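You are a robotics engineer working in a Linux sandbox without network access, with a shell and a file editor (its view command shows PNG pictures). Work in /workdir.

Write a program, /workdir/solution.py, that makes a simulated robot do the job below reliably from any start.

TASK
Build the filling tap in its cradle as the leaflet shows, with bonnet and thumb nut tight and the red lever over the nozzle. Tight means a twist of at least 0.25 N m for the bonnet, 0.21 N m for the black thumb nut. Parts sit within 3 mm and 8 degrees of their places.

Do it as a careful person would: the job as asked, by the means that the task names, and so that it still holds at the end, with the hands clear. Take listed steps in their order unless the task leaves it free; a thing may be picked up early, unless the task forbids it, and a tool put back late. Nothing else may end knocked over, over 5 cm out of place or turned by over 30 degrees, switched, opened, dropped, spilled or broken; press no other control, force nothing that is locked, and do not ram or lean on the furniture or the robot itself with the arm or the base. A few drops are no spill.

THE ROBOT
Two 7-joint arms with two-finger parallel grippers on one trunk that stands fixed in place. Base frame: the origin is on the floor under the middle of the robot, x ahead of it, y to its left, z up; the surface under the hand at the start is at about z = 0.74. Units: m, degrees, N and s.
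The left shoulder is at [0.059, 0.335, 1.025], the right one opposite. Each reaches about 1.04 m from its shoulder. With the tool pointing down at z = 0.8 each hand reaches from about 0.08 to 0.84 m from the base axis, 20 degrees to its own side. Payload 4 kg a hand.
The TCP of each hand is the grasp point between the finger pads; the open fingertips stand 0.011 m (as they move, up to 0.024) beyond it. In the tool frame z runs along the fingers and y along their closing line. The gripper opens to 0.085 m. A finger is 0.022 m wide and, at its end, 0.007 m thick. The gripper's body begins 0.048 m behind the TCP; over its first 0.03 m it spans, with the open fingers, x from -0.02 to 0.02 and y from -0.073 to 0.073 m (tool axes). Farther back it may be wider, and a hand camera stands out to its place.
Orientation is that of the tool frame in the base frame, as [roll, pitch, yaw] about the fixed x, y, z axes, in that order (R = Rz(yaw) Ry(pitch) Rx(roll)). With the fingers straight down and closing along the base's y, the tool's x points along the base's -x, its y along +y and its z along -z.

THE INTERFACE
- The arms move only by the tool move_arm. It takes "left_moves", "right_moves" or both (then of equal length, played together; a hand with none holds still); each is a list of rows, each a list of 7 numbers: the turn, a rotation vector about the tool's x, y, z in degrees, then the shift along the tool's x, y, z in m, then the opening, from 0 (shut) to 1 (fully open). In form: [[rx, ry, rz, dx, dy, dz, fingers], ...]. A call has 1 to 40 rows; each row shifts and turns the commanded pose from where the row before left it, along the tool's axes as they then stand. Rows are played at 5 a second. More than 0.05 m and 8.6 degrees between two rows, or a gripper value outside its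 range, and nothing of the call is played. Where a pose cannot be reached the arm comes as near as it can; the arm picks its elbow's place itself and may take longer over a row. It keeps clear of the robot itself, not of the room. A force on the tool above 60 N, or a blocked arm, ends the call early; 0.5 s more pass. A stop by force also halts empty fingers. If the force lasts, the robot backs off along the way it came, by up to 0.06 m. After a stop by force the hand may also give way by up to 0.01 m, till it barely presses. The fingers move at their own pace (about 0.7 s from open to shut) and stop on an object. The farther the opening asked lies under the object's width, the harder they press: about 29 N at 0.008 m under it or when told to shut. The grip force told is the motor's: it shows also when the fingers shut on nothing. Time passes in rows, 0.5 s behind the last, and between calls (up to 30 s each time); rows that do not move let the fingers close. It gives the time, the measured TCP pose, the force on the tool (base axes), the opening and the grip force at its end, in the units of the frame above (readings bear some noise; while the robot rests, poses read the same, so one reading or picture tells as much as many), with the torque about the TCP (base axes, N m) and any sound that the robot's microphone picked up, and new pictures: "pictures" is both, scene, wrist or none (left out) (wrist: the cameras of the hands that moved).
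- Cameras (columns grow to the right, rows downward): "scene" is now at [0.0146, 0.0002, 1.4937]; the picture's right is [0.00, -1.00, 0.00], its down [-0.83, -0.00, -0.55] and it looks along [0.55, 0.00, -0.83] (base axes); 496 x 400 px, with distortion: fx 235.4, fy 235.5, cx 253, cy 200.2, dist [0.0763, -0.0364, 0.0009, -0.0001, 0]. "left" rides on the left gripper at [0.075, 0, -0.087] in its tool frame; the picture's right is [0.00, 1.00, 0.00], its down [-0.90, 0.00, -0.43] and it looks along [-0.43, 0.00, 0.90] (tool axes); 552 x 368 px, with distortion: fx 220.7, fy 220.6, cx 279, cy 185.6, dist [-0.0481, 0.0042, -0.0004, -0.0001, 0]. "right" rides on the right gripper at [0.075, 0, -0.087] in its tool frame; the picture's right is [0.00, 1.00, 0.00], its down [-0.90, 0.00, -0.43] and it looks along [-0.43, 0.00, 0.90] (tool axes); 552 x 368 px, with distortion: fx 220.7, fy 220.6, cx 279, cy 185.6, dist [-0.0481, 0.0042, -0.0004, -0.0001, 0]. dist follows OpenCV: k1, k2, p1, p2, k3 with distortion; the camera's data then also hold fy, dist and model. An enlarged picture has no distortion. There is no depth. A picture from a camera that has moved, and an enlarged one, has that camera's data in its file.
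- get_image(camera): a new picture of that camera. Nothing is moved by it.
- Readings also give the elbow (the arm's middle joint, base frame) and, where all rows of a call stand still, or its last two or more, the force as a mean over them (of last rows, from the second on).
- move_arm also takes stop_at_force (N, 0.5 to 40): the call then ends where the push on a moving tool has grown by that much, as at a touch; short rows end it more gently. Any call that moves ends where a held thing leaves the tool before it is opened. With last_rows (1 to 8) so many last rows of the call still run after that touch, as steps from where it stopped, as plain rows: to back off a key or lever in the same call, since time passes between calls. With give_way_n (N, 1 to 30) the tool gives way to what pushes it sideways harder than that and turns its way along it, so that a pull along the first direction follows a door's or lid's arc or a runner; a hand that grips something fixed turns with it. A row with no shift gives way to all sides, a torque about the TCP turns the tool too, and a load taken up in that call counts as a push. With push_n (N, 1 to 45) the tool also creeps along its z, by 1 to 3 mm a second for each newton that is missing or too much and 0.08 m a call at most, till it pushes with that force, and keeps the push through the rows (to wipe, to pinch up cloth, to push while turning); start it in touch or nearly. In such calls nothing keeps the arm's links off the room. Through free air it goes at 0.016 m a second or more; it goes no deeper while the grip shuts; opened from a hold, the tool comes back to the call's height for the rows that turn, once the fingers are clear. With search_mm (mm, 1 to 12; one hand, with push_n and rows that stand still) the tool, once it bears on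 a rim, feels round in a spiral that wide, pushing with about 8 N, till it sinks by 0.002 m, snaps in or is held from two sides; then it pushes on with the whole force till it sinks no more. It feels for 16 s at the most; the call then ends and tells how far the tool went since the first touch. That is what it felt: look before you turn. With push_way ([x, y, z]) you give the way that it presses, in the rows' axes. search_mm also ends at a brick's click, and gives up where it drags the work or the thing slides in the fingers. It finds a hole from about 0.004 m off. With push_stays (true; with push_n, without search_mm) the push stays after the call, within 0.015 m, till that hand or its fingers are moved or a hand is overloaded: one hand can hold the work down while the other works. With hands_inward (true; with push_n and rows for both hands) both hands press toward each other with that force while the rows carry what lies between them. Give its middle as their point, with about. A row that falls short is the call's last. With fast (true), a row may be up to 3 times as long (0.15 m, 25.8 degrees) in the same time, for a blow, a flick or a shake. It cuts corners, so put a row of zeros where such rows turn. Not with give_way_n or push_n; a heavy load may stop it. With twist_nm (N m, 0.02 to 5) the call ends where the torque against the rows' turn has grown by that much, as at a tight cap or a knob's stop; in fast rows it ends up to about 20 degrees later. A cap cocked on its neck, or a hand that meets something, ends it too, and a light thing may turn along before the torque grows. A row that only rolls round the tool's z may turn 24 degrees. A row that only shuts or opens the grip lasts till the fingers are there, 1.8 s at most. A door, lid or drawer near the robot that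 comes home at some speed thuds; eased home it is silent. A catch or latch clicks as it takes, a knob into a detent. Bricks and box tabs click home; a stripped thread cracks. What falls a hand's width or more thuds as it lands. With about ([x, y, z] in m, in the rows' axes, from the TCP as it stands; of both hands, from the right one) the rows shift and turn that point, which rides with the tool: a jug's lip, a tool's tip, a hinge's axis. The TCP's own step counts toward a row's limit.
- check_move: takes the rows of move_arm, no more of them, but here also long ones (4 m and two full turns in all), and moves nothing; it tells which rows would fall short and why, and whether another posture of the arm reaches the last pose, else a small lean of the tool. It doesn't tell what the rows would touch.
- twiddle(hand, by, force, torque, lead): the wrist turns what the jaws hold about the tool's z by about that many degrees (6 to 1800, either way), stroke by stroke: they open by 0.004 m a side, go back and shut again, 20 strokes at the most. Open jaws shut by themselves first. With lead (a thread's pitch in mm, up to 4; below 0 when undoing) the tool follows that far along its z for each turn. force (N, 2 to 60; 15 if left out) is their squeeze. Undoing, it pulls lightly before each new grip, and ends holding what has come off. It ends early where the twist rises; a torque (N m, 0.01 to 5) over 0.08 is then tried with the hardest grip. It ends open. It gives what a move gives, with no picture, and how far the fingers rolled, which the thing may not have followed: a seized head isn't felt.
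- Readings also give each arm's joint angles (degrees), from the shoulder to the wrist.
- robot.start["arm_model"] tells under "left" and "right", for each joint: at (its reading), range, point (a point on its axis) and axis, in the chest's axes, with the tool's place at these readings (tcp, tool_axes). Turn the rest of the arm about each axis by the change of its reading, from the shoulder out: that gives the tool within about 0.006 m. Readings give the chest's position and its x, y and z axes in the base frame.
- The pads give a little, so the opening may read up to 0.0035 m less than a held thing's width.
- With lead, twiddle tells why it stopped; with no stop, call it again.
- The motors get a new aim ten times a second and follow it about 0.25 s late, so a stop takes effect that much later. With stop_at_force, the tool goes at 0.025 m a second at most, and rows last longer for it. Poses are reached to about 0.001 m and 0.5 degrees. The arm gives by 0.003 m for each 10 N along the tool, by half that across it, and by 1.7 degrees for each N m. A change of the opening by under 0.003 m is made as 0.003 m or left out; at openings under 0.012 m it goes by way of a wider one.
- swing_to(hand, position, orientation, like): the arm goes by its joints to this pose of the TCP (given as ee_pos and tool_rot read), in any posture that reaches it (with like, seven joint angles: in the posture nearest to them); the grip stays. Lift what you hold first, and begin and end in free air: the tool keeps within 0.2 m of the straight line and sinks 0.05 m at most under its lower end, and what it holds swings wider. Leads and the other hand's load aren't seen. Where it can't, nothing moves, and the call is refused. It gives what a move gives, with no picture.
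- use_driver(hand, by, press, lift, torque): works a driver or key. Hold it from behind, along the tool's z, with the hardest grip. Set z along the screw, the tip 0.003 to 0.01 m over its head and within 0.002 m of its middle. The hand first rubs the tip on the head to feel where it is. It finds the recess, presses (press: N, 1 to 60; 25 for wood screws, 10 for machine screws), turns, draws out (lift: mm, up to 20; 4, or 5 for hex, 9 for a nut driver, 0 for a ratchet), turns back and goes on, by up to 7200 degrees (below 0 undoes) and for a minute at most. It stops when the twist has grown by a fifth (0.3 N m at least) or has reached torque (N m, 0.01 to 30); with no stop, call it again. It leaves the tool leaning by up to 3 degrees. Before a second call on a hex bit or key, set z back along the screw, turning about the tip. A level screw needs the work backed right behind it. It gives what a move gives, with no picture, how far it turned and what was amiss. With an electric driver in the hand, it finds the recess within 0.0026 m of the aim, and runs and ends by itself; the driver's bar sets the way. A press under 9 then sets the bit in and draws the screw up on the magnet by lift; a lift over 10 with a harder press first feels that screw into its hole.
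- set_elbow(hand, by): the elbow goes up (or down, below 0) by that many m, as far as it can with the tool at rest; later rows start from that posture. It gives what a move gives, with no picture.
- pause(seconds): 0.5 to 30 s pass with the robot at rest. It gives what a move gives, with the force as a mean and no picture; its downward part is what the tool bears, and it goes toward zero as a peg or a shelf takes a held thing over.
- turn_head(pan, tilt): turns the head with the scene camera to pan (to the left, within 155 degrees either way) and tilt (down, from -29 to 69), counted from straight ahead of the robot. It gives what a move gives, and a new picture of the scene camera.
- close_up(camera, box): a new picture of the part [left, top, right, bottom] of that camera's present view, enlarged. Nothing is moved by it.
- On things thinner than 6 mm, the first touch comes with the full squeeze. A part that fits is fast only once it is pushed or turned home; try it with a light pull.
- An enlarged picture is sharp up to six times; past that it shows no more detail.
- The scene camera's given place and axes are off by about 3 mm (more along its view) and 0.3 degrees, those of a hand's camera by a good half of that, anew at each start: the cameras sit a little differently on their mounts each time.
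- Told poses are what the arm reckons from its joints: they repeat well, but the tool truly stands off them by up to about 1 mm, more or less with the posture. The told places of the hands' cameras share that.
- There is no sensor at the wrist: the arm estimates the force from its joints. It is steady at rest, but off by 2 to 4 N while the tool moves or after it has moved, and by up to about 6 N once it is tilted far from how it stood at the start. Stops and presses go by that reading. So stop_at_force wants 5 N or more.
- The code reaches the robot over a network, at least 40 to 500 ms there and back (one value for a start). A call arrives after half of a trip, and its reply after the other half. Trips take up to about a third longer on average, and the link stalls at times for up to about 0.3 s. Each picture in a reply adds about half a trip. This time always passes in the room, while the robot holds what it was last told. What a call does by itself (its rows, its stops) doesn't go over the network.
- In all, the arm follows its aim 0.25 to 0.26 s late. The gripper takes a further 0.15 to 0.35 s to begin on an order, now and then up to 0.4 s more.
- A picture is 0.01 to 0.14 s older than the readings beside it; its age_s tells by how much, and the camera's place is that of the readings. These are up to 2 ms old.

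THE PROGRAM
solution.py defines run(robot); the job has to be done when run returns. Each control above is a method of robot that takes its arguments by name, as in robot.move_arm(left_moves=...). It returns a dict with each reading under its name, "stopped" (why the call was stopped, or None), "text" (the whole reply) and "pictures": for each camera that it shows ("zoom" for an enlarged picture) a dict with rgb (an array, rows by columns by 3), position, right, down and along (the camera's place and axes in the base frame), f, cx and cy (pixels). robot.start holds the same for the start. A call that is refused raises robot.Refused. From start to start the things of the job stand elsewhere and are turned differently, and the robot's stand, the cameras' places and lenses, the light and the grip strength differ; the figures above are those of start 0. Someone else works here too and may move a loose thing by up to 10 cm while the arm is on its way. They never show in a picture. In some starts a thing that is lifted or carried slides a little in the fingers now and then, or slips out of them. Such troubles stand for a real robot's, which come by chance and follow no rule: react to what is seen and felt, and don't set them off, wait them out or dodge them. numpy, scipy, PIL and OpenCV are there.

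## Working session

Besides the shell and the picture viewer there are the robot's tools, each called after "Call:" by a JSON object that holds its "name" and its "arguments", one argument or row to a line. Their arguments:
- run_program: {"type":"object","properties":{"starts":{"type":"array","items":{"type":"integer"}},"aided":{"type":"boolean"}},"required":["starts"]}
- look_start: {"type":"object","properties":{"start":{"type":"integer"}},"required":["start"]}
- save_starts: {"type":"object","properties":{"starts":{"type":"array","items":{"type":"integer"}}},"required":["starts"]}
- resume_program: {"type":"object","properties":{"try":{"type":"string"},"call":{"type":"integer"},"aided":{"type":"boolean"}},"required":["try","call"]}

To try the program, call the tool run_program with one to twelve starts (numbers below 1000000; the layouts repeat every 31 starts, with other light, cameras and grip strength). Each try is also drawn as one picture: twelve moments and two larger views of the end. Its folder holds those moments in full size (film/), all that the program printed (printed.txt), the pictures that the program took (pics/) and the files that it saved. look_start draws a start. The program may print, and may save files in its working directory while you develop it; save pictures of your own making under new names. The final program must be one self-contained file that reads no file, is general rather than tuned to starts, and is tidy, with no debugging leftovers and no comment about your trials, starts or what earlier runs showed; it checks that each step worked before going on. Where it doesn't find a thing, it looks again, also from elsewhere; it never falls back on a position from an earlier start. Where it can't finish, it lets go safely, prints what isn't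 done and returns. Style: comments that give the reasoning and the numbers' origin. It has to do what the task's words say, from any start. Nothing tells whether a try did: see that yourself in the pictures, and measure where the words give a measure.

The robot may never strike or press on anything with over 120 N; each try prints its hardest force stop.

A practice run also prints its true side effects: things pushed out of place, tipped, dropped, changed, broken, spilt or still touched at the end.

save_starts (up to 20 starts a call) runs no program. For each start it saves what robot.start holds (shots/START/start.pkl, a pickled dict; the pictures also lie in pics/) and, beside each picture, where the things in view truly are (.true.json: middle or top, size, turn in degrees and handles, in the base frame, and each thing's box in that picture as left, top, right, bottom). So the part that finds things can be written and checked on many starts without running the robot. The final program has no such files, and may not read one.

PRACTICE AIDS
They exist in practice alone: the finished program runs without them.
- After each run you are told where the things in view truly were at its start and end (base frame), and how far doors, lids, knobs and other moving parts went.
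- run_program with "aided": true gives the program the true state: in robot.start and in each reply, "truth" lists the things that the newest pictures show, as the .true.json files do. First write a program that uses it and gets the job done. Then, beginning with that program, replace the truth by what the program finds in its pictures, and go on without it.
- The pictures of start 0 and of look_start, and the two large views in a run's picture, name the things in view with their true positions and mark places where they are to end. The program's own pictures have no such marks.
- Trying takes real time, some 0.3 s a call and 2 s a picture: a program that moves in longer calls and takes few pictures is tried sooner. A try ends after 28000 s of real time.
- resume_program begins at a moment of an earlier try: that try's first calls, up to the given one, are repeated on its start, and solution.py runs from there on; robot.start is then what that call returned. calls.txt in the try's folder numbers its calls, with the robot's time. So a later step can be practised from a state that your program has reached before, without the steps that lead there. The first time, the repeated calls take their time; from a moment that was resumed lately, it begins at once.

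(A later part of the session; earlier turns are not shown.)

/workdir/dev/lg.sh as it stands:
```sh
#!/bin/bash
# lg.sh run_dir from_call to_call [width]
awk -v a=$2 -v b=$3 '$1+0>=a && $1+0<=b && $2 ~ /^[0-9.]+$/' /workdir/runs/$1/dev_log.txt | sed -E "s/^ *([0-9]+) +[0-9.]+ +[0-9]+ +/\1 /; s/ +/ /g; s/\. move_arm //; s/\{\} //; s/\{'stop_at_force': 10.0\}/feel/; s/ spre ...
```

```bash
cd /workdir; for r in 029_start31 029_start49; do echo $r; grep -A1 "twist_nm" runs/$r/dev_log.txt | grep -v "^--" | sed -E 's/^ *([0-9]+) .*tcp \[(.*)\] h ([-0-9.]+) .*gap ([0-9.]+) F (\[.*\]) Mz ([-0-9.]+) J \[[^]]*\] *(.*)/\1 [\2] h\3 g\4 \5 Mz\6 \7/; s/ +/ /g; s/STOP row ([0-9]+).*/STOP\1/' | paste - - | awk -F'\t' '{n=split($2,a," "); print $1, "->", a[n-0], a[n-1]}' | head -42; done
```

```text
029_start31
168 [-0.55 -0.59 89.13] h30.3 g44.0 [ 0.8 -1. 6.1] Mz0.14  -> Mz0.10 0.7]
173 [-0.55 -0.29 88.03] h30.5 g44.0 [-4.8 -3.4 6. ] Mz0.00  -> Mz-0.13 -0.1]
178 [-0.45 -0.09 88.83] h30.7 g44.0 [ 0. -0.2 5. ] Mz-0.06  -> Mz-0.11 ]
183 [-0.35 0.01 88.93] h31.0 g44.0 [ 0.5 -1.2 5.4] Mz-0.06  -> Mz-0.17 -0.3]
188 [-0.85 -0.19 88.83] h31.2 g44.0 [0.6 0.2 6.1] Mz0.10  -> Mz0.03 1.1]
193 [-0.65 -0.19 89.73] h31.5 g44.0 [0.4 0.7 6.5] Mz0.16  -> Mz0.03 -0.8]
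198 [-1.55 -0.49 88.63] h-156.3 g44.0 [-0.5 1.1 0.2] Mz-0.31 STOP4 -> Mz0.03 0.1]
361 [ 0.05 0.5 121.83] h30.0 g29.2 [-1.4 0.2 5.5] Mz0.00  -> Mz0.00 -0.6]
366 [ 0.25 0.9 121.03] h30.1 g29.2 [-0.5 -0.3 5.5] Mz-0.07  -> Mz-0.08 -1.3]
371 [ -0.05 0.3 121.73] h30.0 g29.2 [-0.4 -0.8 5.5] Mz-0.05  -> Mz-0.08 -0.4]
376 [ 0.34 0.1 121.33] h30.0 g29.2 [0.8 1.3 4.7] Mz0.08  -> Mz0.04 -0.8]
381 [ -0.65 0.51 121.13] h29.8 g29.2 [0.2 0.3 5.6] Mz-0.06  -> Mz-0.07 ]
386 [ 1.15 0.89 121.83] h29.9 g29.2 [0.6 0.6 4.7] Mz-0.15  -> Mz-0.18 -2.1]
391 [ 0.05 0.7 121.73] h30.0 g29.2 [-1.2 0.3 5.5] Mz-0.06  -> Mz-0.08 -0.8]
396 [ 0.15 0.5 121.63] h30.2 g29.2 [-1.5 -0.6 6.5] Mz-0.06  -> Mz-0.10 -0.3]
401 [ 0.15 0.2 121.33] h30.5 g29.2 [0.7 0. 7.2] Mz-0.05  -> Mz-0.04 0.1]
406 [ 0.05 0.4 122.43] h30.6 g29.2 [-1. 0.6 4.9] Mz0.04  -> Mz0.03 -1.7]
411 [ 0.05 0.9 121.43] h30.4 g29.2 [0.2 0.7 6.2] Mz-0.12  -> Mz-0.13 ]
416 [ 0.75 1. 121.63] h30.3 g29.2 [ 0.6 -0.4 5.6] Mz0.09  -> Mz0.02 ]
421 [ -0.25 0.81 122.63] h159.3 g29.2 [-0.9 0.2 -0.6] Mz-0.09 STOP6 -> Mz-0.08 -1.4]
426 [ -0.16 -0.1 122.03] h-148.5 g29.6 [0.6 0.1 0. ] Mz-0.10 STOP2 -> Mz-0.19 -0.1]
431 [ -0.65 0.31 119.83] h-177.9 g29.2 [-0.2 0.9 0.4] Mz-0.02 STOP5 -> Mz-0.03 0.5]
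436 [ 0.45 0.6 121.33] h168.9 g29.6 [-1.5 -0.8 -1.2] Mz-0.14 STOP3 -> Mz-0.16 -1.3]
441 [ 0.15 0.4 120.83] h-161.3 g30.0 [-0.1 -0.8 -1. ] Mz0.02 STOP5 -> Mz0.02 ]
446 [ 1.74 -0.21 117.13] h134.8 g29.2 [-0.1 0.1 -0.5] Mz-0.13 STOP8 -> Mz-0.14 -0.6]
451 [ 0.45 0.3 122.03] h-170.0 g29.6 [-0.5 1.1 -0.5] Mz-0.20 STOP2 -> Mz-0.19 -0.7]
456 [ 0.15 0.9 120.23] h162.2 g29.2 [-0.5 0. -0.2] Mz0.08 STOP4 -> Mz0.08 -0.8]
461 [ 1.44 -0.31 116.83] h130.4 g29.6 [-0.1 -0.1 -0.2] Mz-0.07 STOP11 -> Mz-0.09 -0.7]
471 [ -0.66 0.01 121.23] h-169.7 g29.2 [-0.6 -0.3 -1.3] Mz-0.07 STOP3 -> Mz-0.07 -1.2]
476 [ 0.15 0.6 121.93] h-172.2 g29.6 [ 0.3 0.5 -0.7] Mz-0.09 STOP2 -> Mz-0.10 -0.7]
481 [ 0.55 0.7 120.93] h162.2 g29.2 [ 0.2 1.7 -1.1] Mz-0.07 STOP4 -> Mz-0.07 -1.6]
486 [ -0.06 0. 121.23] h-143.6 g30.0 [ 0.7 1.3 -1. ] Mz-0.01 STOP2 -> Mz-0.08 -0.7]
491 [ 0.15 0.3 119.93] h-171.0 g29.6 [-0.7 -0.4 -1. ] Mz-0.03 STOP4 -> Mz0.12 -0.6]
496 [ 0.45 1.1 119.33] h154.8 g29.6 [ 0.8 -0.2 0.2] Mz-0.01 STOP5 -> Mz-0.09 0.2]
501 [ 0.24 0.1 121.43] h-169.0 g29.2 [-0.7 -0.3 -0.9] Mz-0.07 STOP3 -> Mz-0.07 -1.5]
506 [ -0.15 0.3 122.43] h-172.5 g29.6 [-0.5 0.9 -0.3] Mz-0.12 STOP2 -> Mz-0.12 -0.2]
511 [ 0.75 0.3 121.23] h177.9 g30.0 [-0.9 0.2 -0.6] Mz-0.05 STOP3 -> Mz-0.06 -0.6]
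516 [ 0.35 0.7 116.33] h67.8 g29.6 [-1.1 -0.8 1.2] Mz0.00 STOP13 -> Mz-0.01 -0.4]
521 [ 0.55 0.7 120.23] h157.8 g29.2 [-1.1 0.1 0.1] Mz0.07 STOP5 -> Mz0.07 -0.2]
526 [ 0.15 0.2 119.53] h-174.5 g29.6 [-0.3 1.4 -1.2] Mz-0.17 STOP5 -> Mz-0.17 -1.1]
531 [ -0.15 0.4 120.83] h159.1 g29.2 [-0.6 1.1 0. ] Mz0.01 STOP4 -> Mz0.00 0.1]
536 [ 0.24 0.1 122.03] h-148.5 g30.0 [-0.9 1.9 -0.6] Mz-0.19 STOP2 -> Mz-0.18 -1.1]
029_start49
206 [ 0.62 0.19 89.03] h-29.4 g43.9 [-3.9 0.7 6.2] Mz0.19  -> Mz0.17 0.3]
211 [ 0.52 0.49 89.33] h-29.2 g43.9 [-1.9 2.8 6.5] Mz0.21  -> Mz0.17 -0.7]
216 [ 1.62 -0.11 88.83] h-29.4 g43.9 [-5. 2.3 6.5] Mz0.10  -> Mz0.05 0.2]
221 [ 0.72 0.59 88.53] h-29.4 g43.9 [-1.4 1.2 6.4] Mz0.01  -> Mz-0.03 0.7]
226 [ 0.32 0.1 89.23] h-28.9 g43.9 [-0.2 1.2 5.3] Mz0.04  -> Mz0.00 0.6]
231 [ 0.62 0.29 88.93] h-28.6 g43.9 [-2.9 1.8 5.1] Mz0.15  -> Mz0.03 -1.7]
236 [ 0.22 0.1 89.73] h143.2 g43.9 [ 0.1 0.8 -0.3] Mz-0.40 STOP3 -> Mz-0.01 -0.4]
378 [ 1.31 0.43 121.13] h-29.9 g28.8 [-3.5 2.5 5.6] Mz0.01  -> Mz-0.02 ]
383 [ 1.01 0.63 121.23] h-29.7 g28.8 [-2.7 1.6 3.7] Mz0.02  -> Mz-0.02 -2.4]
388 [ 1.11 0.43 121.73] h-29.5 g28.8 [-0.6 2.7 6.5] Mz0.08  -> Mz0.02 ]
393 [ 1.71 0.53 121.03] h-29.8 g28.8 [-4.1 2.1 4.8] Mz-0.04  -> Mz-0.05 -0.3]
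398 [ 1.32 0.83 122.13] h-29.9 g29.2 [-1.6 1.6 5.1] Mz-0.01  -> Mz-0.05 0.9]
403 [ 1.12 0.73 122.63] h-29.8 g29.2 [-1.3 0.8 5.6] Mz0.00  -> Mz-0.03 -0.5]
408 [ 1.12 0.93 121.63] h-29.6 g29.2 [-1.7 2.8 7.4] Mz0.01  -> Mz0.00 ]
413 [ 0.91 0.33 121.83] h-29.7 g29.2 [-1.4 2.3 5.5] Mz-0.03  -> Mz-0.06 -0.7]
418 [ 1.72 0.83 121.53] h-29.6 g29.2 [-1.5 2.1 5.7] Mz0.02  -> Mz0.00 ]
423 [ 1.02 0.93 122.23] h-29.6 g29.2 [-1.2 1. 6.5] Mz-0.07  -> Mz-0.10 -1.1]
428 [ 1.71 0.63 121.83] h-29.5 g29.2 [-2.8 1.5 5.3] Mz0.07  -> Mz0.05 -0.4]
433 [ 1.32 0.83 121.43] h-29.6 g29.2 [-2.3 1.5 6.5] Mz-0.09  -> Mz-0.17 0.4]
438 [ 0.62 1.63 122.43] h117.5 g29.5 [-0.7 0.8 -0.9] Mz-0.07 STOP4 -> Mz-0.06 -0.9]
443 [ 0.62 0.83 121.73] h157.7 g29.5 [-0.2 1.1 -0.4] Mz-0.10 STOP3 -> Mz-0.12 -0.9]
448 [ 0.52 0.73 121.83] h152.6 g29.5 [-1.2 1.2 -1.1] Mz0.14 STOP2 -> Mz0.15 -1.3]
453 [ 0.32 1.13 122.13] h143.1 g29.5 [-0.9 1.9 0.2] Mz-0.02 STOP3 -> Mz-0.05 -0.4]
458 [ 0.92 1.03 121.83] h135.0 g29.9 [-0.7 1.1 0.5] Mz-0.08 STOP3 -> Mz-0.09 0.3]
463 [ 0.92 1.53 122.73] h124.5 g29.9 [-1.1 1.1 0.3] Mz0.03 STOP3 -> Mz0.03 0.1]
468 [ 1.02 1.93 122.23] h107.2 g29.2 [-0.4 -0.5 0.1] Mz-0.01 STOP3 -> Mz-0.02 -0.5]
473 [ 0.72 0.73 121.93] h164.0 g29.5 [ 0. 1.5 -0.8] Mz-0.06 STOP2 -> Mz-0.06 -0.9]
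478 [ 1.51 0.63 122.03] h155.8 g29.9 [-0.6 1.4 -1.9] Mz-0.06 STOP3 -> Mz-0.03 -1.7]
488 [ 1.61 0.63 121.53] h134.9 g29.5 [-0.7 2.2 -0.3] Mz0.09 STOP3 -> Mz0.09 -0.2]
493 [ 0.72 1.33 122.23] h127.0 g29.9 [ 0.1 2.2 -0.3] Mz-0.02 STOP2 -> Mz-0.02 -0.3]
498 [ 1.81 0.12 121.73] h106.3 g29.2 [ 0.7 1.4 -1. ] Mz0.10 STOP3 -> Mz0.10 -0.7]
503 [ 0.52 1.13 122.53] h162.4 g29.5 [-0.4 1.4 -0.7] Mz-0.03 STOP2 -> Mz-0.07 -0.6]
508 [ 0.82 1.13 122.43] h156.6 g29.9 [-0.7 1.1 0.3] Mz0.03 STOP2 -> Mz0.01 ]
513 [ 1.11 0.63 121.83] h136.2 g29.2 [-0.1 0.9 -0.2] Mz0.03 STOP3 -> Mz0.03 0.1]
518 [ 1.81 0.52 121.73] h133.4 g29.5 [-0.2 1. -0.5] Mz0.05 STOP2 -> Mz0.04 -0.6]
523 [ 1.02 1.53 122.63] h123.9 g29.9 [-0.6 1.5 0.6] Mz-0.13 STOP3 -> Mz-0.14 0.2]
528 [ 1.51 0.53 122.03] h113.0 g29.2 [-0.4 1. -0.3] Mz0.01 STOP3 -> Mz0.09 -0.4]
533 [ 1.12 0.83 121.93] h164.3 g29.5 [ 0.3 1.9 -0.2] Mz-0.08 STOP3 -> Mz-0.08 -0.2]
538 [ 1.22 0.83 122.23] h159.4 g29.9 [-0.2 0.7 0.7] Mz-0.05 STOP2 -> Mz-0.05 0.8]
543 [ 1.31 0.63 122.33] h150.9 g29.9 [ 0.4 0.3 -0.5] Mz-0.14 STOP3 -> Mz-0.13 -0.3]
548 [ 1.22 1.13 121.63] h135.5 g29.2 [1. 1.4 0.4] Mz-0.16 STOP3 -> Mz-0.17 0.6]
553 [ 1.11 0.63 122.83] h131.1 g29.5 [-0.8 1.6 -0.6] Mz-0.12 STOP2 -> Mz-0.11 -0.6]
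```

```bash
cd /workdir && for r in 029_start31 029_start49; do echo $r; grep -E "< look_at_tap|> press|< press|> fit_part|found|casting \[|TROUBLE fit|> make_room|> set_aside|push_n': 10" runs/$r/dev_log.txt | awk '$1<380' | sed -E 's/^ *([0-9]+) +[0-9.]+ +[0-9]+ +/\1 /; s/ +/ /g; s/ J \[.*//; s/\. move_arm //' | cut -c1-210; done
```

```text
029_start31
14 casting [660.73 -34.73 749.07 -90.07 0. 0. ] camera [-0.46 1.88 0.64] error [0. 0. 0.] scene [-5.94 0.84 -0.93]
25 casting [660.73 -34.73 749.07 -90.07 0. 0. ] camera [-0.1 -1.6 -1.14] error [-0.95 -0.55 -1.6 ] scene [-5.94 0.84 -0.93]
30 found 57s ring [-209 -93 16 0]; ring [-154 -93 16 0]; stem [ -11 -136 20 33]; gasket [-189 75 8 0]; bonnet [208 19 0 34]; packing [ -88 -147 0 0]; collar [-133 -38 0 0]; lever [102 -99 8 -1]; washer [ 40 -99
30 > fit_part [blue seat ring]
52 < look_at_tap [-17.32 -0.62 27.81 0.26 -0.02 -1.37]
52 > fit_part [blue seat ring]
62 TROUBLE fit_part it slipped out of the fingers
63 > fit_part [blue seat ring]
67 found 0s ring [-155 -95 16 -2];
89 < look_at_tap [17.13 -0.37 27.43 -0.28 0.11 -1.79]
89 > fit_part [ball stem]
110 < look_at_tap [-0.33 0.02 25.57 -2.13 0.16 -0.15]
110 > fit_part [red gasket]
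132 < look_at_tap [-1.26 0.06 51.36 -0.33 10.74 -1.8 ]
132 > press [red gasket, 46.50, -170.78]
137 l 8 {'push_n': 10} tcp [ 0.01 0.39 76.43] h 124.2 lean 0.2 gap 41.2 F [-0.9 1. 8.4] Mz 0.01
137 < press False
142 < look_at_tap [-0.65 0.75 47.5 -0.02 2. -0.49]
142 > fit_part [bonnet]
164 < look_at_tap [-0.95 -1.01 55.74 -0.01 -0.01 0.04]
204 < look_at_tap [-0.58 -0.26 50.01 -6.2 -0.12 -0.19]
204 > fit_part [yellow packing]
213 TROUBLE fit_part it slipped out of the fingers
214 > fit_part [yellow packing]
218 found 0s packing [ -88 -148 0 0];
240 < look_at_tap [-0.08 -1.03 66.3 -0.07 2.02 -1.98]
240 > fit_part [brown collar]
249 TROUBLE fit_part it slipped out of the fingers
250 > fit_part [brown collar]
254 found 0s collar [-133 -38 0 0];
275 < look_at_tap [ 0.03 0.04 76.52 -0.02 0.86 -1.11]
275 > fit_part [red lever]
301 < look_at_tap [ 0.94 -0.21 85.35 1.49 7.69 2.79]
301 > fit_part [washer]
320 r 12 {'push_n': 10} tcp [ -0.62 1.64 117.53] h 119.9 lean 0.4 gap 21.2 F [ 0. -1.7 9.8] Mz -0.05
327 < look_at_tap [ 1.33 -0.42 96.88 -0.31 1.56 -11.64]
327 > press [washer, 92.70, -97.86]
331 r 8 {'push_n': 10} tcp [ -1.39 0.5 120.53] h 147.2 lean 0.3 gap 14.4 F [-0.4 -0.6 11. ] Mz -0.03
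331 < press True
336 < look_at_tap [ 1.35 -0.36 94.29 0.09 10.84 0.55]
336 > fit_part [black thumb nut]
357 < look_at_tap [ 0.38 -0.49 103.32 -0.03 0.93 -2.15]
029_start49
14 casting [610.74 65.37 749.37 -90.14 0. 0. ] camera [-0.07 -0.19 0.11] error [0. 0. 0.] scene [-2.67 -7.58 -0.63]
25 casting [610.74 65.37 749.37 -90.14 0. 0. ] camera [-0.56 0.63 -0.54] error [-0.25 -0.43 -0.1 ] scene [-2.67 -7.58 -0.63]
30 found 54s ring [-211 -94 16 0]; ring [-156 -94 16 0]; stem None; gasket [-192 76 8 0]; bonnet [222 51 0 49]; packing [ -84 -148 0 0]; collar [ 63 -102 0 0]; lever [ 103 -100 8 -1]; washer [ 40 -100 8 0]; nut
34 found 61s stem [-309 -97 7 -91] FALLEN;
34 > fit_part [blue seat ring]
55 < look_at_tap [-16.78 0.29 27.17 0.57 -0.3 0.77]
55 > fit_part [blue seat ring]
64 TROUBLE fit_part it slipped out of the fingers
65 > fit_part [blue seat ring]
68 found 0s ring [-154 -94 16 -1];
89 < look_at_tap [16.81 0.92 27.54 0.01 0.16 -1.63]
89 > fit_part [ball stem]
89 > make_room [ball stem]
89 > set_aside [ball stem]
124 l 12 {'push_n': 10} tcp [ 1.14 1.34 114.43] h 89.9 lean 0.1 gap 7.6 F [-2. 2.8 9.3] Mz 0.01
127 l 12 {'push_n': 10} tcp [ 0.63 1.94 114.63] h 90.2 lean 0.3 gap 7.6 F [-0.1 3.7 8.8] Mz 0.03
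130 l 3 {'push_n': 10, 'search_mm': 3} tcp [ 2.33 2.54 114.93] h 89.2 lean 0.6 gap 7.6 F [1.2 5.1 5.5] Mz 0.06
141 l 12 {'push_n': 10} tcp [ 1.54 1.04 114.93] h 90.3 lean 0.3 gap 7.6 F [-0.8 2.3 7.5] Mz -0.04
149 < look_at_tap [ 0.35 0.29 25.59 0.19 0.06 -0.01]
149 > fit_part [red gasket]
170 < look_at_tap [-0.41 1.46 51.43 1. 5.94 9.55]
170 > press [red gasket, 46.50, 122.57]
174 l 8 {'push_n': 10} tcp [ 0.16 1.07 73.83] h 7.8 lean 0.4 gap 40.7 F [-0.5 2.1 10.4] Mz 0.11
174 < press False
179 < look_at_tap [-0.21 0.82 46.95 -0.01 -0.33 1.58]
179 > fit_part [bonnet]
202 < look_at_tap [ 0.05 0.1 56.16 0.31 -0.22 0.14]
242 < look_at_tap [ 0.39 0.17 50.47 -6.3 -0.28 -0.1 ]
242 > fit_part [yellow packing]
259 l 12 {'push_n': 10} tcp [ 0.82 1.09 99.33] h 60.3 lean 0.2 gap 20.2 F [-7.8 6.1 10.8] Mz -0.03
266 < look_at_tap [ 0.17 0.09 66.62 -0.03 0.84 -1.99]
266 > fit_part [brown collar]
266 > make_room [brown collar]
266 > set_aside [brown collar]
266 > set_aside [washer]
304 < look_at_tap [ 0.38 -0.15 77.25 -0. 0.45 -0.49]
304 > fit_part [red lever]
330 < look_at_tap [ 0.83 1.08 86.49 1.76 8.38 1.38]
330 > fit_part [washer]
351 < look_at_tap [ 0.13 0.83 94.45 -0.35 7.49 -2.63]
351 > fit_part [black thumb nut]
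374 < look_at_tap [ 0.92 0.72 104.21 0.01 0.66 0.75]
```

View /workdir/runs/029_start49/film.png

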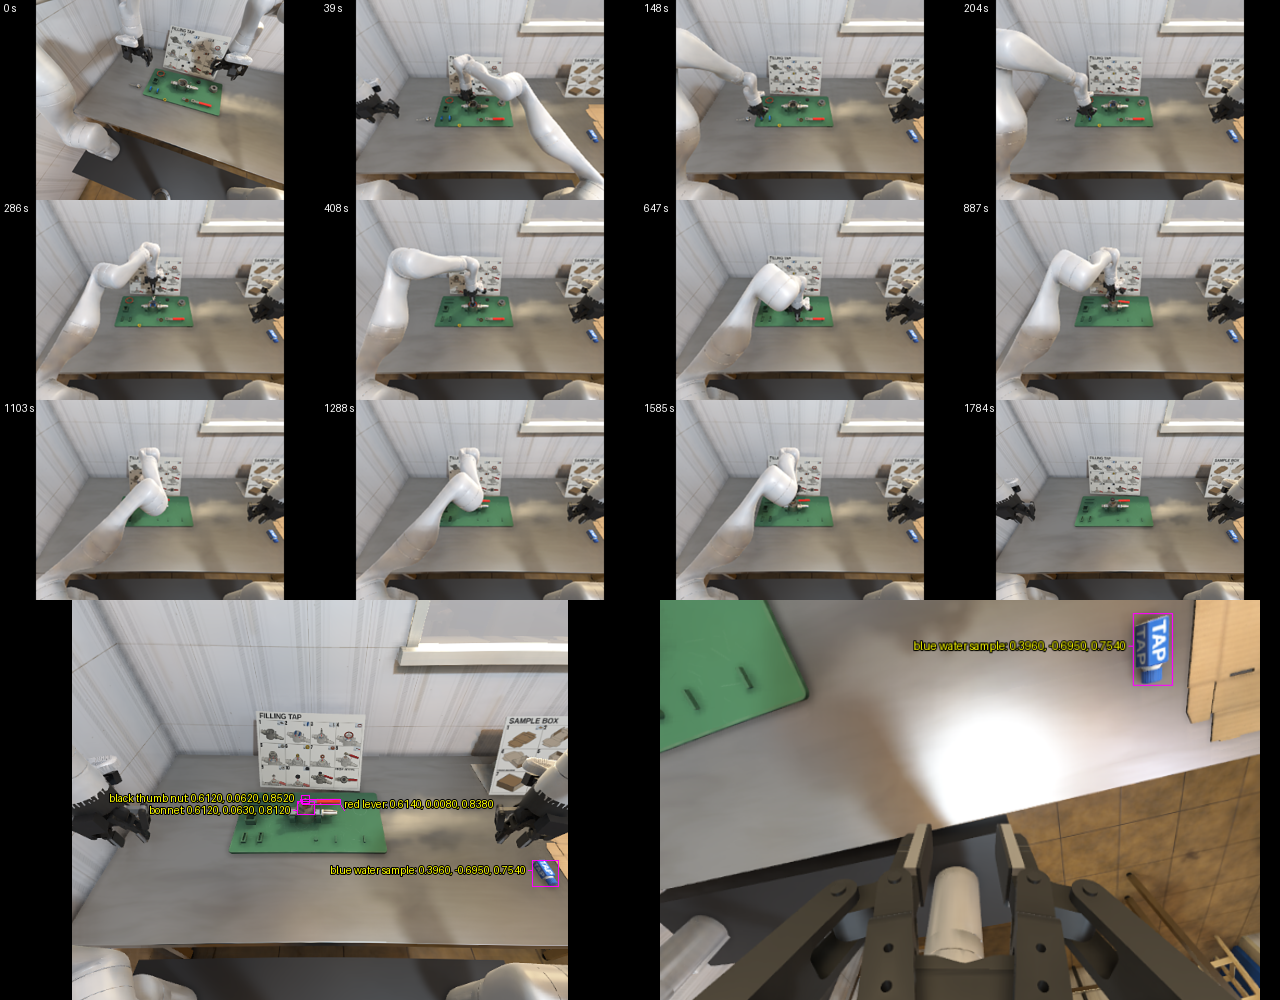

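```bash
cd /workdir && dev/lg.sh 029_start49 89 149 160 | cut -c1-150
```

```text
89 fit#32 blue seat ring 0.46 [16.87 1.14 27.54 0.17 0.16 -1.63]
89 fit#33 blue seat ring 0.46 [16.84 1.17 27.68 0.16 0.14 -1.86]
89 < look_at_tap [16.81 0.92 27.54 0.01 0.16 -1.63]
89 TRUE seat ring0 [-16.5 0. 27.] yaw 0.0 tilt 10 z [8. 45.] cast -90.0
89 TRUE seat ring1 [17.5 1. 27.] yaw 0.0 tilt 9 z [8. 45.] cast -90.0
89 TRUE ball stem [-335.5 -96. 2.] yaw 90.0 tilt 99 z [-23. 27.] cast -90.0
89 > fit_part [ball stem]
89 > make_room [ball stem]
89 > set_aside [ball stem]
89 > fetch [ball stem]
89 < plan [left, [[-351.88 -96.84 17.17 -179.57 35. -180.], [-12.48 90. 64.67 -0. -64.3 180.]], 0.12]
89 > inspect [ball stem, left, [-351.88 -96.84 17.17 -179.57 35. -180.]]
90 l 18 tcp [-343.15 -109.12 147.43] h 59.8 lean 0.1 gap 20.2 F [-0.6 -0.3 -0.1] Mz 0.00 
92 l 11 tcp [-324.25 -106.3 147.73] h 135.1 lean 0.2 gap 20.2 F [-0.5 2.4 0.] Mz -0.04 
93 fit#34 ball stem 0.42 [-307.63 -97.41 7.1 -90.22 0. 99.3]
93 fit#35 ball stem 0.42 [-307.63 -97.41 7.1 -90.22 0. 99.3]
93 fit#36 ball stem 0.48 [-307.64 -97.62 6.09 -89.83 -0.6 101.42]
94 TRUE ball stem [-335.5 -96. 2.] yaw 90.0 tilt 99 z [-23. 27.] cast -90.0
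94 TRUE stem packing [-83.5 -148. 5.] yaw 117.0 tilt 0 z [0. 10.] cast -90.0
94 < plan [left, [[-353.32 -97.66 14.8 -179.45 32.12 -179.3], [-12.58 90. 63.25 -0. -69.3 180.]], 0.17]
95 l 11 tcp [-354.26 -96.83 149.03] h -179.4 lean 32.1 gap 20.2 F [0.7 3.3 0.3] Mz 0.01 
96 l 28 feel tcp [-352.36 -95.43 16.93] h -179.6 lean 32.1 gap 20.2 F [0.5 1.3 5.] Mz 0.03 
97 l 2 tcp [-352.46 -95.63 17.93] h -179.5 lean 32.0 gap 20.2 F [0.9 1. 2.1] Mz -0.01 
98 l 2 tcp [-352.46 -95.63 18.13] h -179.5 lean 32.0 gap 11.9 F [0.7 1.1 2.5] Mz -0.03 
98 > bring [left]
98 < plan [left, [[-15.54 90. 81.46 -0. -69.3 180.], [-15.54 90. 61.46 -0. -69.3 180.]], 0.04]
99 l 11 tcp [-353.36 -96.23 154.33] h -179.5 lean 32.3 gap 11.9 F [2.4 2.4 -0.9] Mz -0.31 
100 l 29 tcp [-16.66 90.52 185.13] h -0.2 lean 69.6 gap 11.9 F [1.4 2.7 0.1] Mz -0.21 
100 > check_hold [left]
101 fit#37 ball stem 0.21 [2.36 90.43 142.69 90.01 -0.03 -0.3]
101 fit#38 ball stem 0.44 [2.57 90.62 141.09 90.35 0.05 -5.62]
101 held [-34.51 0.06 33.56 -90.2 0.28 -116.02]
101 TRUE ball stem [-1.5 91. 171.] yaw -86.0 tilt 6 z [119. 223.] cast -90.0
101 TRUE stem packing [-83.5 -148. 5.] yaw 117.0 tilt 0 z [0. 10.] cast -90.0
101 < plan [left, [[-10.02 90.11 85.93 -0.46 -63.98 -179.87], [-10.02 90.11 65.93 -0.46 -63.98 -179.87]], 0.02]
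102 l 2 tcp [-9.66 89.33 188.23] h -0.2 lean 63.8 gap 11.9 F [0.7 3.1 -0.8] Mz -0.01 
103 l 22 feel tcp [-11.66 89.72 86.23] h -0.3 lean 63.8 gap 11.9 F [1.6 3.7 -0.2] Mz -0.17 
103 < bring [-10.02 90.11 65.93 -0.46 -63.98 -179.87]
104 l 6 feel tcp [-9.36 90.63 67.83] h -0.5 lean 64.0 gap 11.9 F [-1.1 3.1 6.9] Mz 0.05 
105 l 2 tcp [-9.06 90.53 67.93] h -1.2 lean 64.0 gap 11.9 F [-0.1 1.9 2.] Mz 0.10 
106 l 2 tcp [-9.06 90.53 67.83] h -1.2 lean 64.0 gap 24.1 F [0.2 2. 1.8] Mz 0.10 
106 > fetch [ball stem]
106 < plan [left, [[5. 90. 106.44 90. 0. 180.], [0.06 0.17 111.44 0.16 0. 180.]], 0.01]
106 > inspect [ball stem, left, [5. 90. 106.44 90. 0. 180.]]
107 l 7 tcp [-8.76 90.23 143.73] h -1.2 lean 64.0 gap 24.1 F [1.4 3.6 0.8] Mz -0.31 
108 l 11 tcp [-9.45 85.83 147.93] h 14.8 lean 0.2 gap 15.8 F [0.7 1.6 -0.2] Mz -0.04 
110 l 11 tcp [5.56 74.84 147.43] h 90.0 lean 0.1 gap 15.8 F [0.4 1.7 0.1] Mz 0.03 
111 fit#39 ball stem 0.54 [2.65 91.08 20.2 95.49 0. 0.]
111 fit#40 ball stem 0.51 [2.66 91.1 20.2 100.5 0. 0.]
111 fit#41 ball stem 0.43 [2.66 91.13 20.2 130.94 0. 0.]
111 fit#42 ball stem 0.43 [2.67 91.14 20.2 157.91 0. 0.]
111 fit#43 ball stem 0.54 [2.65 91.08 20.2 95.54 0. 0.]
111 fit#44 ball stem 0.60 [2.63 91.06 21.22 95.87 0.11 0.1]
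111 fit#45 BALL 0.54 [2.67 91.25 22.3 95.54 0. 0.]
111 fit#46 BALL 0.29 [2.43 89.84 18.3 -174.46 0. 0.]
112 fit#47 black thumb nut 0.53 [110.44 86.01 0. 0. 0. 0.]
112 TRUE ball stem [3.5 91. 50.] yaw -84.0 tilt 0 z [0. 101.] cast -90.0
112 TRUE stem packing [-83.5 -148. 5.] yaw 117.0 tilt 0 z [0. 10.] cast -90.0
112 < plan [left, [[2.65 91.08 106.44 5.54 0. 180.], [0.06 0.17 111.44 90.16 0. 180.]], 0.01]
113 l 12 tcp [3.14 91.04 146.83] h 5.6 lean 0.1 gap 15.8 F [-1.2 1.1 0.2] Mz -0.01 
114 l 10 feel tcp [3.34 90.14 106.43] h 5.6 lean 0.1 gap 15.8 F [0.1 1.4 1.2] Mz 0.06 
115 l 2 tcp [3.34 90.14 106.73] h 5.6 lean 0.1 gap 7.9 F [0. 1.2 1.3] Mz 0.05 
115 > insert [left]
115 > bring [left]
115 < plan [left, [[0.06 0.59 168.13 90.16 0. 180.], [0.06 0.59 111.73 90.16 0. 180.]], 0.00]
116 l 10 tcp [3.14 89.74 230.03] h 5.5 lean 2.9 gap 7.9 F [0.2 1.9 -2.] Mz -0.02 
117 l 12 tcp [-0.34 -24.56 229.63] h 89.9 lean 0.4 gap 7.9 F [-0.7 1.3 -1.5] Mz -0.05 
117 > check_hold [left]
118 fit#48 ball stem 0.52 [-1.44 -24.9 143.51 -179.98 -0.4 0.]
118 fit#49 ball stem 0.57 [-1.5 -24.48 145.54 -179.75 -0.75 0.88]
118 fit#50 BALL 0.60 [-1.44 -24.02 146.5 -179.98 -0.4 0.]
118 fit#51 BALL 0.24 [-1.43 -24.86 144.7 -89.98 0. -0.4]
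118 held [-0.5 -0.63 86.12 -90. 0. -180.]
118 TRUE ball stem [-0.5 -25. 174.] yaw 0.0 tilt 1 z [123. 224.] cast -90.0
118 TRUE stem packing [-83.5 -148. 5.] yaw 117.0 tilt 0 z [0. 10.] cast -90.0
119 fit#52 CASTING 0.71 [0.13 0.06 0. 0.17 0. 0.]
119 < plan [left, [[0.76 0.56 167.72 90.17 0. 180.], [0.76 0.56 111.32 90.17 0. 180.]], 0.00]
120 l 2 tcp [0.84 0.74 229.03] h 89.9 lean 0.1 gap 7.9 F [-0.5 2.1 -1.4] Mz -0.04 
121 l 14 feel tcp [0.54 0.54 168.13] h 89.9 lean 0.1 gap 7.6 F [0.1 2.2 -1.8] Mz 0.13 
121 < bring [0.76 0.56 111.32 90.17 0. 180.]
122 l 13 feel tcp [0.64 0.54 114.53] h 89.9 lean 0.1 gap 7.6 F [-1.5 2. 4.5] Mz 0.12 
123 l 2 tcp [0.64 0.34 114.73] h 89.9 lean 0.1 gap 7.6 F [-0.7 1.9 -0.3] Mz 0.08 
124 l 12 {'push_n': 10} tcp [1.14 1.34 114.43] h 89.9 lean 0.1 gap 7.6 F [-2. 2.8 9.3] Mz 0.01 
125 l 2 feel tcp [1.14 1.24 114.43] h 89.9 lean 0.2 gap 7.6 F [-2.8 3.1 12.1] Mz 0.00 
126 l 2 tcp [0.84 1.24 114.43] h 89.9 lean 0.2 gap 7.6 F [-2. 2.2 8.8] Mz 0.01 
127 l 12 {'push_n': 10} tcp [0.63 1.94 114.63] h 90.2 lean 0.3 gap 7.6 F [-0.1 3.7 8.8] Mz 0.03 
128 l 2 feel tcp [1.13 1.94 114.53] h 90.3 lean 0.1 gap 7.6 F [-0.4 3.9 13.3] Mz -0.01 
129 l 2 tcp [0.94 1.84 114.53] h 90.3 lean 0.1 gap 7.6 F [0.7 2.9 8.9] Mz -0.03 
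130 l 3 {'push_n': 10, 'search_mm': 3} tcp [2.33 2.54 114.93] h 89.2 lean 0.6 gap 7.6 F [1.2 5.1 5.5] Mz 0.06 
131 l 2 feel tcp [2.53 3.34 115.03] h 90.8 lean 0.4 gap 7.6 F [0. 4.8 11.2] Mz -0.10 
132 l 2 tcp [2.63 3.34 115.03] h 90.8 lean 0.4 gap 7.6 F [1. 4.2 5.8] Mz -0.05 
132 > bring [left]
132 < plan [left, [[0.76 0.56 167.72 90.17 0. 180.], [0.76 0.56 111.32 90.17 0. 180.]], 0.01]
133 l 9 tcp [3.93 1.94 224.83] h 90.7 lean 0.6 gap 7.6 F [0.1 2.2 -1.] Mz 0.03 
134 l 2 tcp [0.86 -24.36 228.93] h 90.2 lean 0.1 gap 7.6 F [-0.4 1.7 -1.7] Mz -0.03 
134 > check_hold [left]
135 fit#53 ball stem 0.49 [0.89 -24.12 141.81 -179.68 0.1 0.1]
135 fit#54 ball stem 0.53 [1.27 -25.27 140.05 -178.04 0.98 0.93]
135 fit#55 BALL 0.58 [0.87 -24.55 142. -179.68 0.1 0.1]
135 fit#56 BALL 0.22 [0.1 -24.18 140.22 -89.68 -0.1 0.1]
135 held [0.22 -0.25 87.12 -90. 0. -180.]
135 TRUE ball stem [0.5 -25. 169.] yaw 0.0 tilt 0 z [119. 220.] cast -90.0
135 TRUE stem packing [-84.5 -148. 5.] yaw 117.0 tilt 0 z [0. 10.] cast -90.0
136 fit#57 CASTING 0.71 [0.59 0.16 0. 0.37 0. 0.]
136 < plan [left, [[0.84 -0.06 168.72 90.37 0. 180.], [0.84 -0.06 112.32 90.37 0. 180.]], 0.00]
137 l 2 tcp [1.04 -0.36 229.73] h 90.2 lean 0.1 gap 7.6 F [0.1 1. -1.1] Mz 0.14 
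138 l 14 feel tcp [0.94 0.24 168.53] h 90.2 lean 0.2 gap 7.6 F [0.5 0.8 -0.5] Mz 0.15 
138 < bring [0.84 -0.06 112.32 90.37 0. 180.]
139 l 13 feel tcp [1.24 -0.06 115.03] h 90.2 lean 0.2 gap 7.6 F [-1.4 2.4 4.3] Mz 0.20 
140 l 2 tcp [1.14 -0.16 115.33] h 90.2 lean 0.2 gap 7.6 F [-0.7 1.9 -0.1] Mz 0.22 
141 l 12 {'push_n': 10} tcp [1.54 1.04 114.93] h 90.3 lean 0.3 gap 7.6 F [-0.8 2.3 7.5] Mz -0.04 
142 l 2 feel tcp [1.64 1.44 114.93] h 90.3 lean 0.1 gap 7.6 F [-0.6 2.3 10.2] Mz 0.04 
143 l 2 tcp [1.64 1.24 114.93] h 90.3 lean 0.2 gap 7.6 F [0.4 2. 6.6] Mz 0.01 
144 l 2 tcp [1.54 1.24 115.03] h 90.3 lean 0.2 gap 13.3 F [0.5 1.2 -0.4] Mz 0.01 
144 > settle [ball stem]
144 > look_at_tap [ball stem]
145 l 4 tcp [0.41 -0.35 140.63] h 90.0 lean 0.3 gap 13.3 F [0.2 1.8 -0.5] Mz -0.05 
146 l 2 tcp [0.67 -15.05 147.03] h 90.0 lean 0.1 gap 60.8 F [0. 1.7 -1.2] Mz 0.07 
148 l 14 tcp [-14.88 3.09 146.83] h -9.9 lean 0.3 gap 60.8 F [-0.1 1.6 -0.6] Mz -0.04 
149 fit#58 ball stem 0.54 [0.94 0.45 25.59 0.56 0.06 -0.01]
149 fit#59 ball stem 0.54 [1.02 0.42 25.63 -4.09 -0.02 -0.07]
149 < look_at_tap [0.35 0.29 25.59 0.19 0.06 -0.01]
149 TRUE ball stem [0.5 1. 55.] yaw 0.0 tilt 0 z [5. 106.] cast -90.0
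149 TRUE stem packing [-84.5 -148. 5.] yaw 117.0 tilt 0 z [0. 10.] cast -90.0
149 > fit_part [red gasket]
149 > fetch [red gasket]
149 < plan [left, [[-217.59 75.96 29.74 90. 0. 180.], [-22.01 13.01 92.24 60.37 0. 180.]], 0.87]
149 > inspect [red gasket, left, [-217.59 75.96 29.74 90. 0. 180.]]
```

```bash
cd /workdir && awk '$1>=202 && $1<=240 || $1>=374 && $1<=392' runs/029_start49/dev_log.txt | grep move_arm | sed -E 's/^ *([0-9]+) +([0-9.]+) +([0-9]+) +\. move_arm/\1 \2 \3/; s/\{.*\}//; s/F \[[^]]*\]//; s/ +/ /g' | cut -c1-130 | awk 'NR<=22 || NR>32'
```

```text
203 464.8 845 l 3 tcp [ -0.68 0.9 147.23] h 150.3 lean 0.0 gap 56.5 Mz -0.08 J [ 35 49 22 61 -17 73 -76] 
204 468.0 847 l 13 tcp [ 0.02 0.5 89.93] h 150.3 lean 0.0 gap 56.5 Mz 0.19 J [ 35 52 21 65 -18 66 -75] 
205 469.9 853 l 2 tcp [-0.08 0.4 90.23] h 150.3 lean 0.0 gap 43.9 Mz 0.15 J [ 35 52 21 65 -18 66 -75] 
206 478.1 894 l 38 tcp [ 0.62 0.19 89.03] h -29.4 lean 0.1 gap 43.9 Mz 0.19 J [ 16 54 -22 64 20 66 82] 
207 480.0 899 l 2 tcp [ 0.62 0.19 88.93] h -29.4 lean 0.1 gap 56.5 Mz 0.17 J [ 16 54 -22 64 20 66 82] 
208 483.4 901 l 9 tcp [-0.68 0.7 84.93] h 150.3 lean 0.2 gap 56.5 Mz 0.02 J [ 48 60 53 66 -46 74 -59] 
209 484.4 902 l 2 tcp [-0.28 0.2 89.93] h 150.6 lean 0.1 gap 56.5 Mz -0.06 J [ 48 59 53 66 -46 75 -60] 
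210 486.4 909 l 2 tcp [ 0.62 0.19 90.23] h 150.5 lean 0.1 gap 43.9 Mz -0.04 J [ 48 59 53 66 -46 75 -60] 
211 497.0 962 l 38 tcp [ 0.52 0.49 89.33] h -29.2 lean 0.0 gap 43.9 Mz 0.21 J [29 52 8 65 -7 64 98] 
212 498.8 967 l 2 tcp [ 0.52 0.39 89.43] h -29.2 lean 0.0 gap 56.5 Mz 0.17 J [29 52 8 65 -7 64 98] 
213 502.5 970 l 9 tcp [ 0.52 -0.41 84.53] h 150.9 lean 0.1 gap 56.5 Mz -0.04 J [ 50 62 59 66 -51 77 -57] 
214 503.5 971 l 2 tcp [-0.38 0.7 89.73] h 150.8 lean 0.1 gap 56.5 Mz -0.11 J [ 50 61 59 66 -50 78 -58] 
215 505.6 977 l 2 tcp [-0.38 0.7 89.73] h 150.8 lean 0.1 gap 43.9 Mz -0.10 J [ 50 61 59 66 -50 78 -58] 
216 517.0 1031 l 38 tcp [ 1.62 -0.11 88.83] h -29.4 lean 0.0 gap 43.9 Mz 0.10 J [ 32 52 15 65 -13 65 102] 
217 518.8 1036 l 2 tcp [ 1.62 -0.11 88.83] h -29.4 lean 0.1 gap 56.5 Mz 0.05 J [ 32 52 15 65 -13 65 102] 
218 522.5 1039 l 9 tcp [ 0.02 0.6 85.43] h 150.7 lean 0.2 gap 56.5 Mz 0.05 J [ 52 65 67 66 -58 81 -54] 
219 523.5 1040 l 2 tcp [ 0.12 0.3 89.83] h 150.6 lean 0.2 gap 56.5 Mz -0.08 J [ 52 65 67 66 -57 82 -54] 
220 525.6 1046 l 2 tcp [ 0.32 0.3 89.63] h 150.6 lean 0.2 gap 43.9 Mz -0.04 J [ 52 65 67 66 -58 82 -54] 
221 534.6 1090 l 38 tcp [ 0.72 0.59 88.53] h -29.4 lean 0.2 gap 43.9 Mz 0.01 J [ 37 53 25 65 -22 67 107] 
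222 536.5 1096 l 2 tcp [ 0.72 0.69 88.53] h -29.4 lean 0.2 gap 56.5 Mz -0.03 J [ 37 53 25 65 -22 66 107] 
223 540.2 1099 l 9 tcp [-0.08 0.5 83.33] h 150.5 lean 0.2 gap 56.5 Mz -0.09 J [ 51 63 62 66 -54 79 -56] 
224 541.2 1099 l 2 tcp [ 0.12 0.1 91.23] h 150.4 lean 0.2 gap 56.5 Mz -0.12 J [ 51 62 62 66 -53 79 -56] 
235 580.0 1257 l 2 tcp [ 0.42 0.09 90.03] h 151.5 lean 0.3 gap 43.9 Mz -0.02 J [ 53 66 70 66 -60 83 -54] 
236 581.2 1264 l 38 tcp [ 0.22 0.1 89.73] h 143.2 lean 0.3 gap 43.9 Mz -0.40 J [ 52 65 68 66 -58 82 -46] STOP row 3 (left hand): t
237 582.6 1268 l 2 tcp [-0.08 0.1 89.73] h 144.1 lean 0.3 gap 56.5 Mz -0.01 J [ 52 65 68 66 -58 82 -47] 
238 584.2 1269 l 5 tcp [ -0.18 0.7 147.03] h 144.1 lean 0.3 gap 56.5 Mz -0.06 J [ 52 61 70 62 -56 88 -50] 
239 585.8 1270 l 2 tcp [ 12.21 -8.62 146.93] h 144.1 lean 0.3 gap 60.5 Mz 0.06 J [ 53 61 70 63 -56 87 -50] 
375 819.0 1618 l 3 tcp [ 1.11 0.63 147.43] h 149.7 lean 0.1 gap 42.8 Mz -0.01 J [ 51 60 66 62 -52 86 -57] 
376 820.9 1620 l 6 tcp [ 1.02 0.83 121.63] h 149.7 lean 0.1 gap 42.8 Mz 0.04 J [ 51 62 66 64 -54 84 -56] 
377 822.5 1623 l 2 tcp [ 0.92 0.83 122.03] h 150.1 lean 0.1 gap 28.8 Mz -0.01 J [ 51 62 66 64 -54 84 -56] 
378 828.5 1652 l 20 tcp [ 1.31 0.43 121.13] h -29.9 lean 0.3 gap 28.8 Mz 0.01 J [ 36 51 23 62 -19 70 105] 
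379 830.4 1657 l 2 tcp [ 1.31 0.43 121.13] h -30.0 lean 0.3 gap 41.8 Mz -0.02 J [ 36 51 23 62 -19 70 105] 
380 834.1 1660 l 9 tcp [ 1.12 1.23 117.73] h 150.3 lean 0.2 gap 41.8 Mz -0.09 J [ 52 64 72 64 -59 86 -54] 
381 835.1 1660 l 2 tcp [ 0.81 0.23 122.03] h 150.2 lean 0.3 gap 41.8 Mz -0.11 J [ 52 64 72 64 -58 87 -55] 
382 836.7 1664 l 2 tcp [ 0.71 0.43 122.13] h 150.3 lean 0.3 gap 28.8 Mz -0.10 J [ 52 64 72 64 -58 87 -55] 
383 842.8 1691 l 20 tcp [ 1.01 0.63 121.23] h -29.7 lean 0.4 gap 28.8 Mz 0.02 J [ 39 52 30 62 -24 72 108] 
384 844.6 1696 l 2 tcp [ 0.91 0.53 121.33] h -29.6 lean 0.4 gap 41.8 Mz -0.02 J [ 39 52 30 63 -24 72 108] 
385 848.4 1698 l 9 tcp [ 0.41 0.03 116.83] h 149.8 lean 0.1 gap 41.8 Mz -0.03 J [ 52 63 68 64 -56 84 -55] 
386 849.4 1699 l 2 tcp [ 1.52 1.13 122.63] h 150.3 lean 0.1 gap 41.8 Mz -0.13 J [ 52 62 68 63 -56 85 -56] 
387 851.0 1703 l 2 tcp [ 1.22 0.73 122.53] h 150.3 lean 0.0 gap 29.2 Mz -0.14 J [ 52 62 68 63 -56 85 -56] 
388 860.0 1743 l 20 tcp [ 1.11 0.43 121.73] h -29.5 lean 0.4 gap 28.8 Mz 0.08 J [ 37 51 26 62 -21 71 106] 
389 861.9 1748 l 2 tcp [ 1.01 0.13 121.73] h -29.5 lean 0.1 gap 41.8 Mz 0.02 J [ 37 51 26 63 -21 71 106] 
390 865.6 1750 l 9 tcp [ 1.22 0.73 116.93] h 150.5 lean 0.1 gap 41.8 Mz -0.03 J [ 51 62 66 64 -55 84 -56] 
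391 866.7 1751 l 2 tcp [ 1.32 0.73 122.03] h 150.4 lean 0.1 gap 41.8 Mz -0.11 J [ 51 62 66 64 -54 84 -56] 
392 868.1 1755 l 2 tcp [ 0.82 0.83 121.73] h 150.4 lean 0.4 gap 29.2 Mz -0.05 J [ 51 62 66 63 -54 85 -57] 
```

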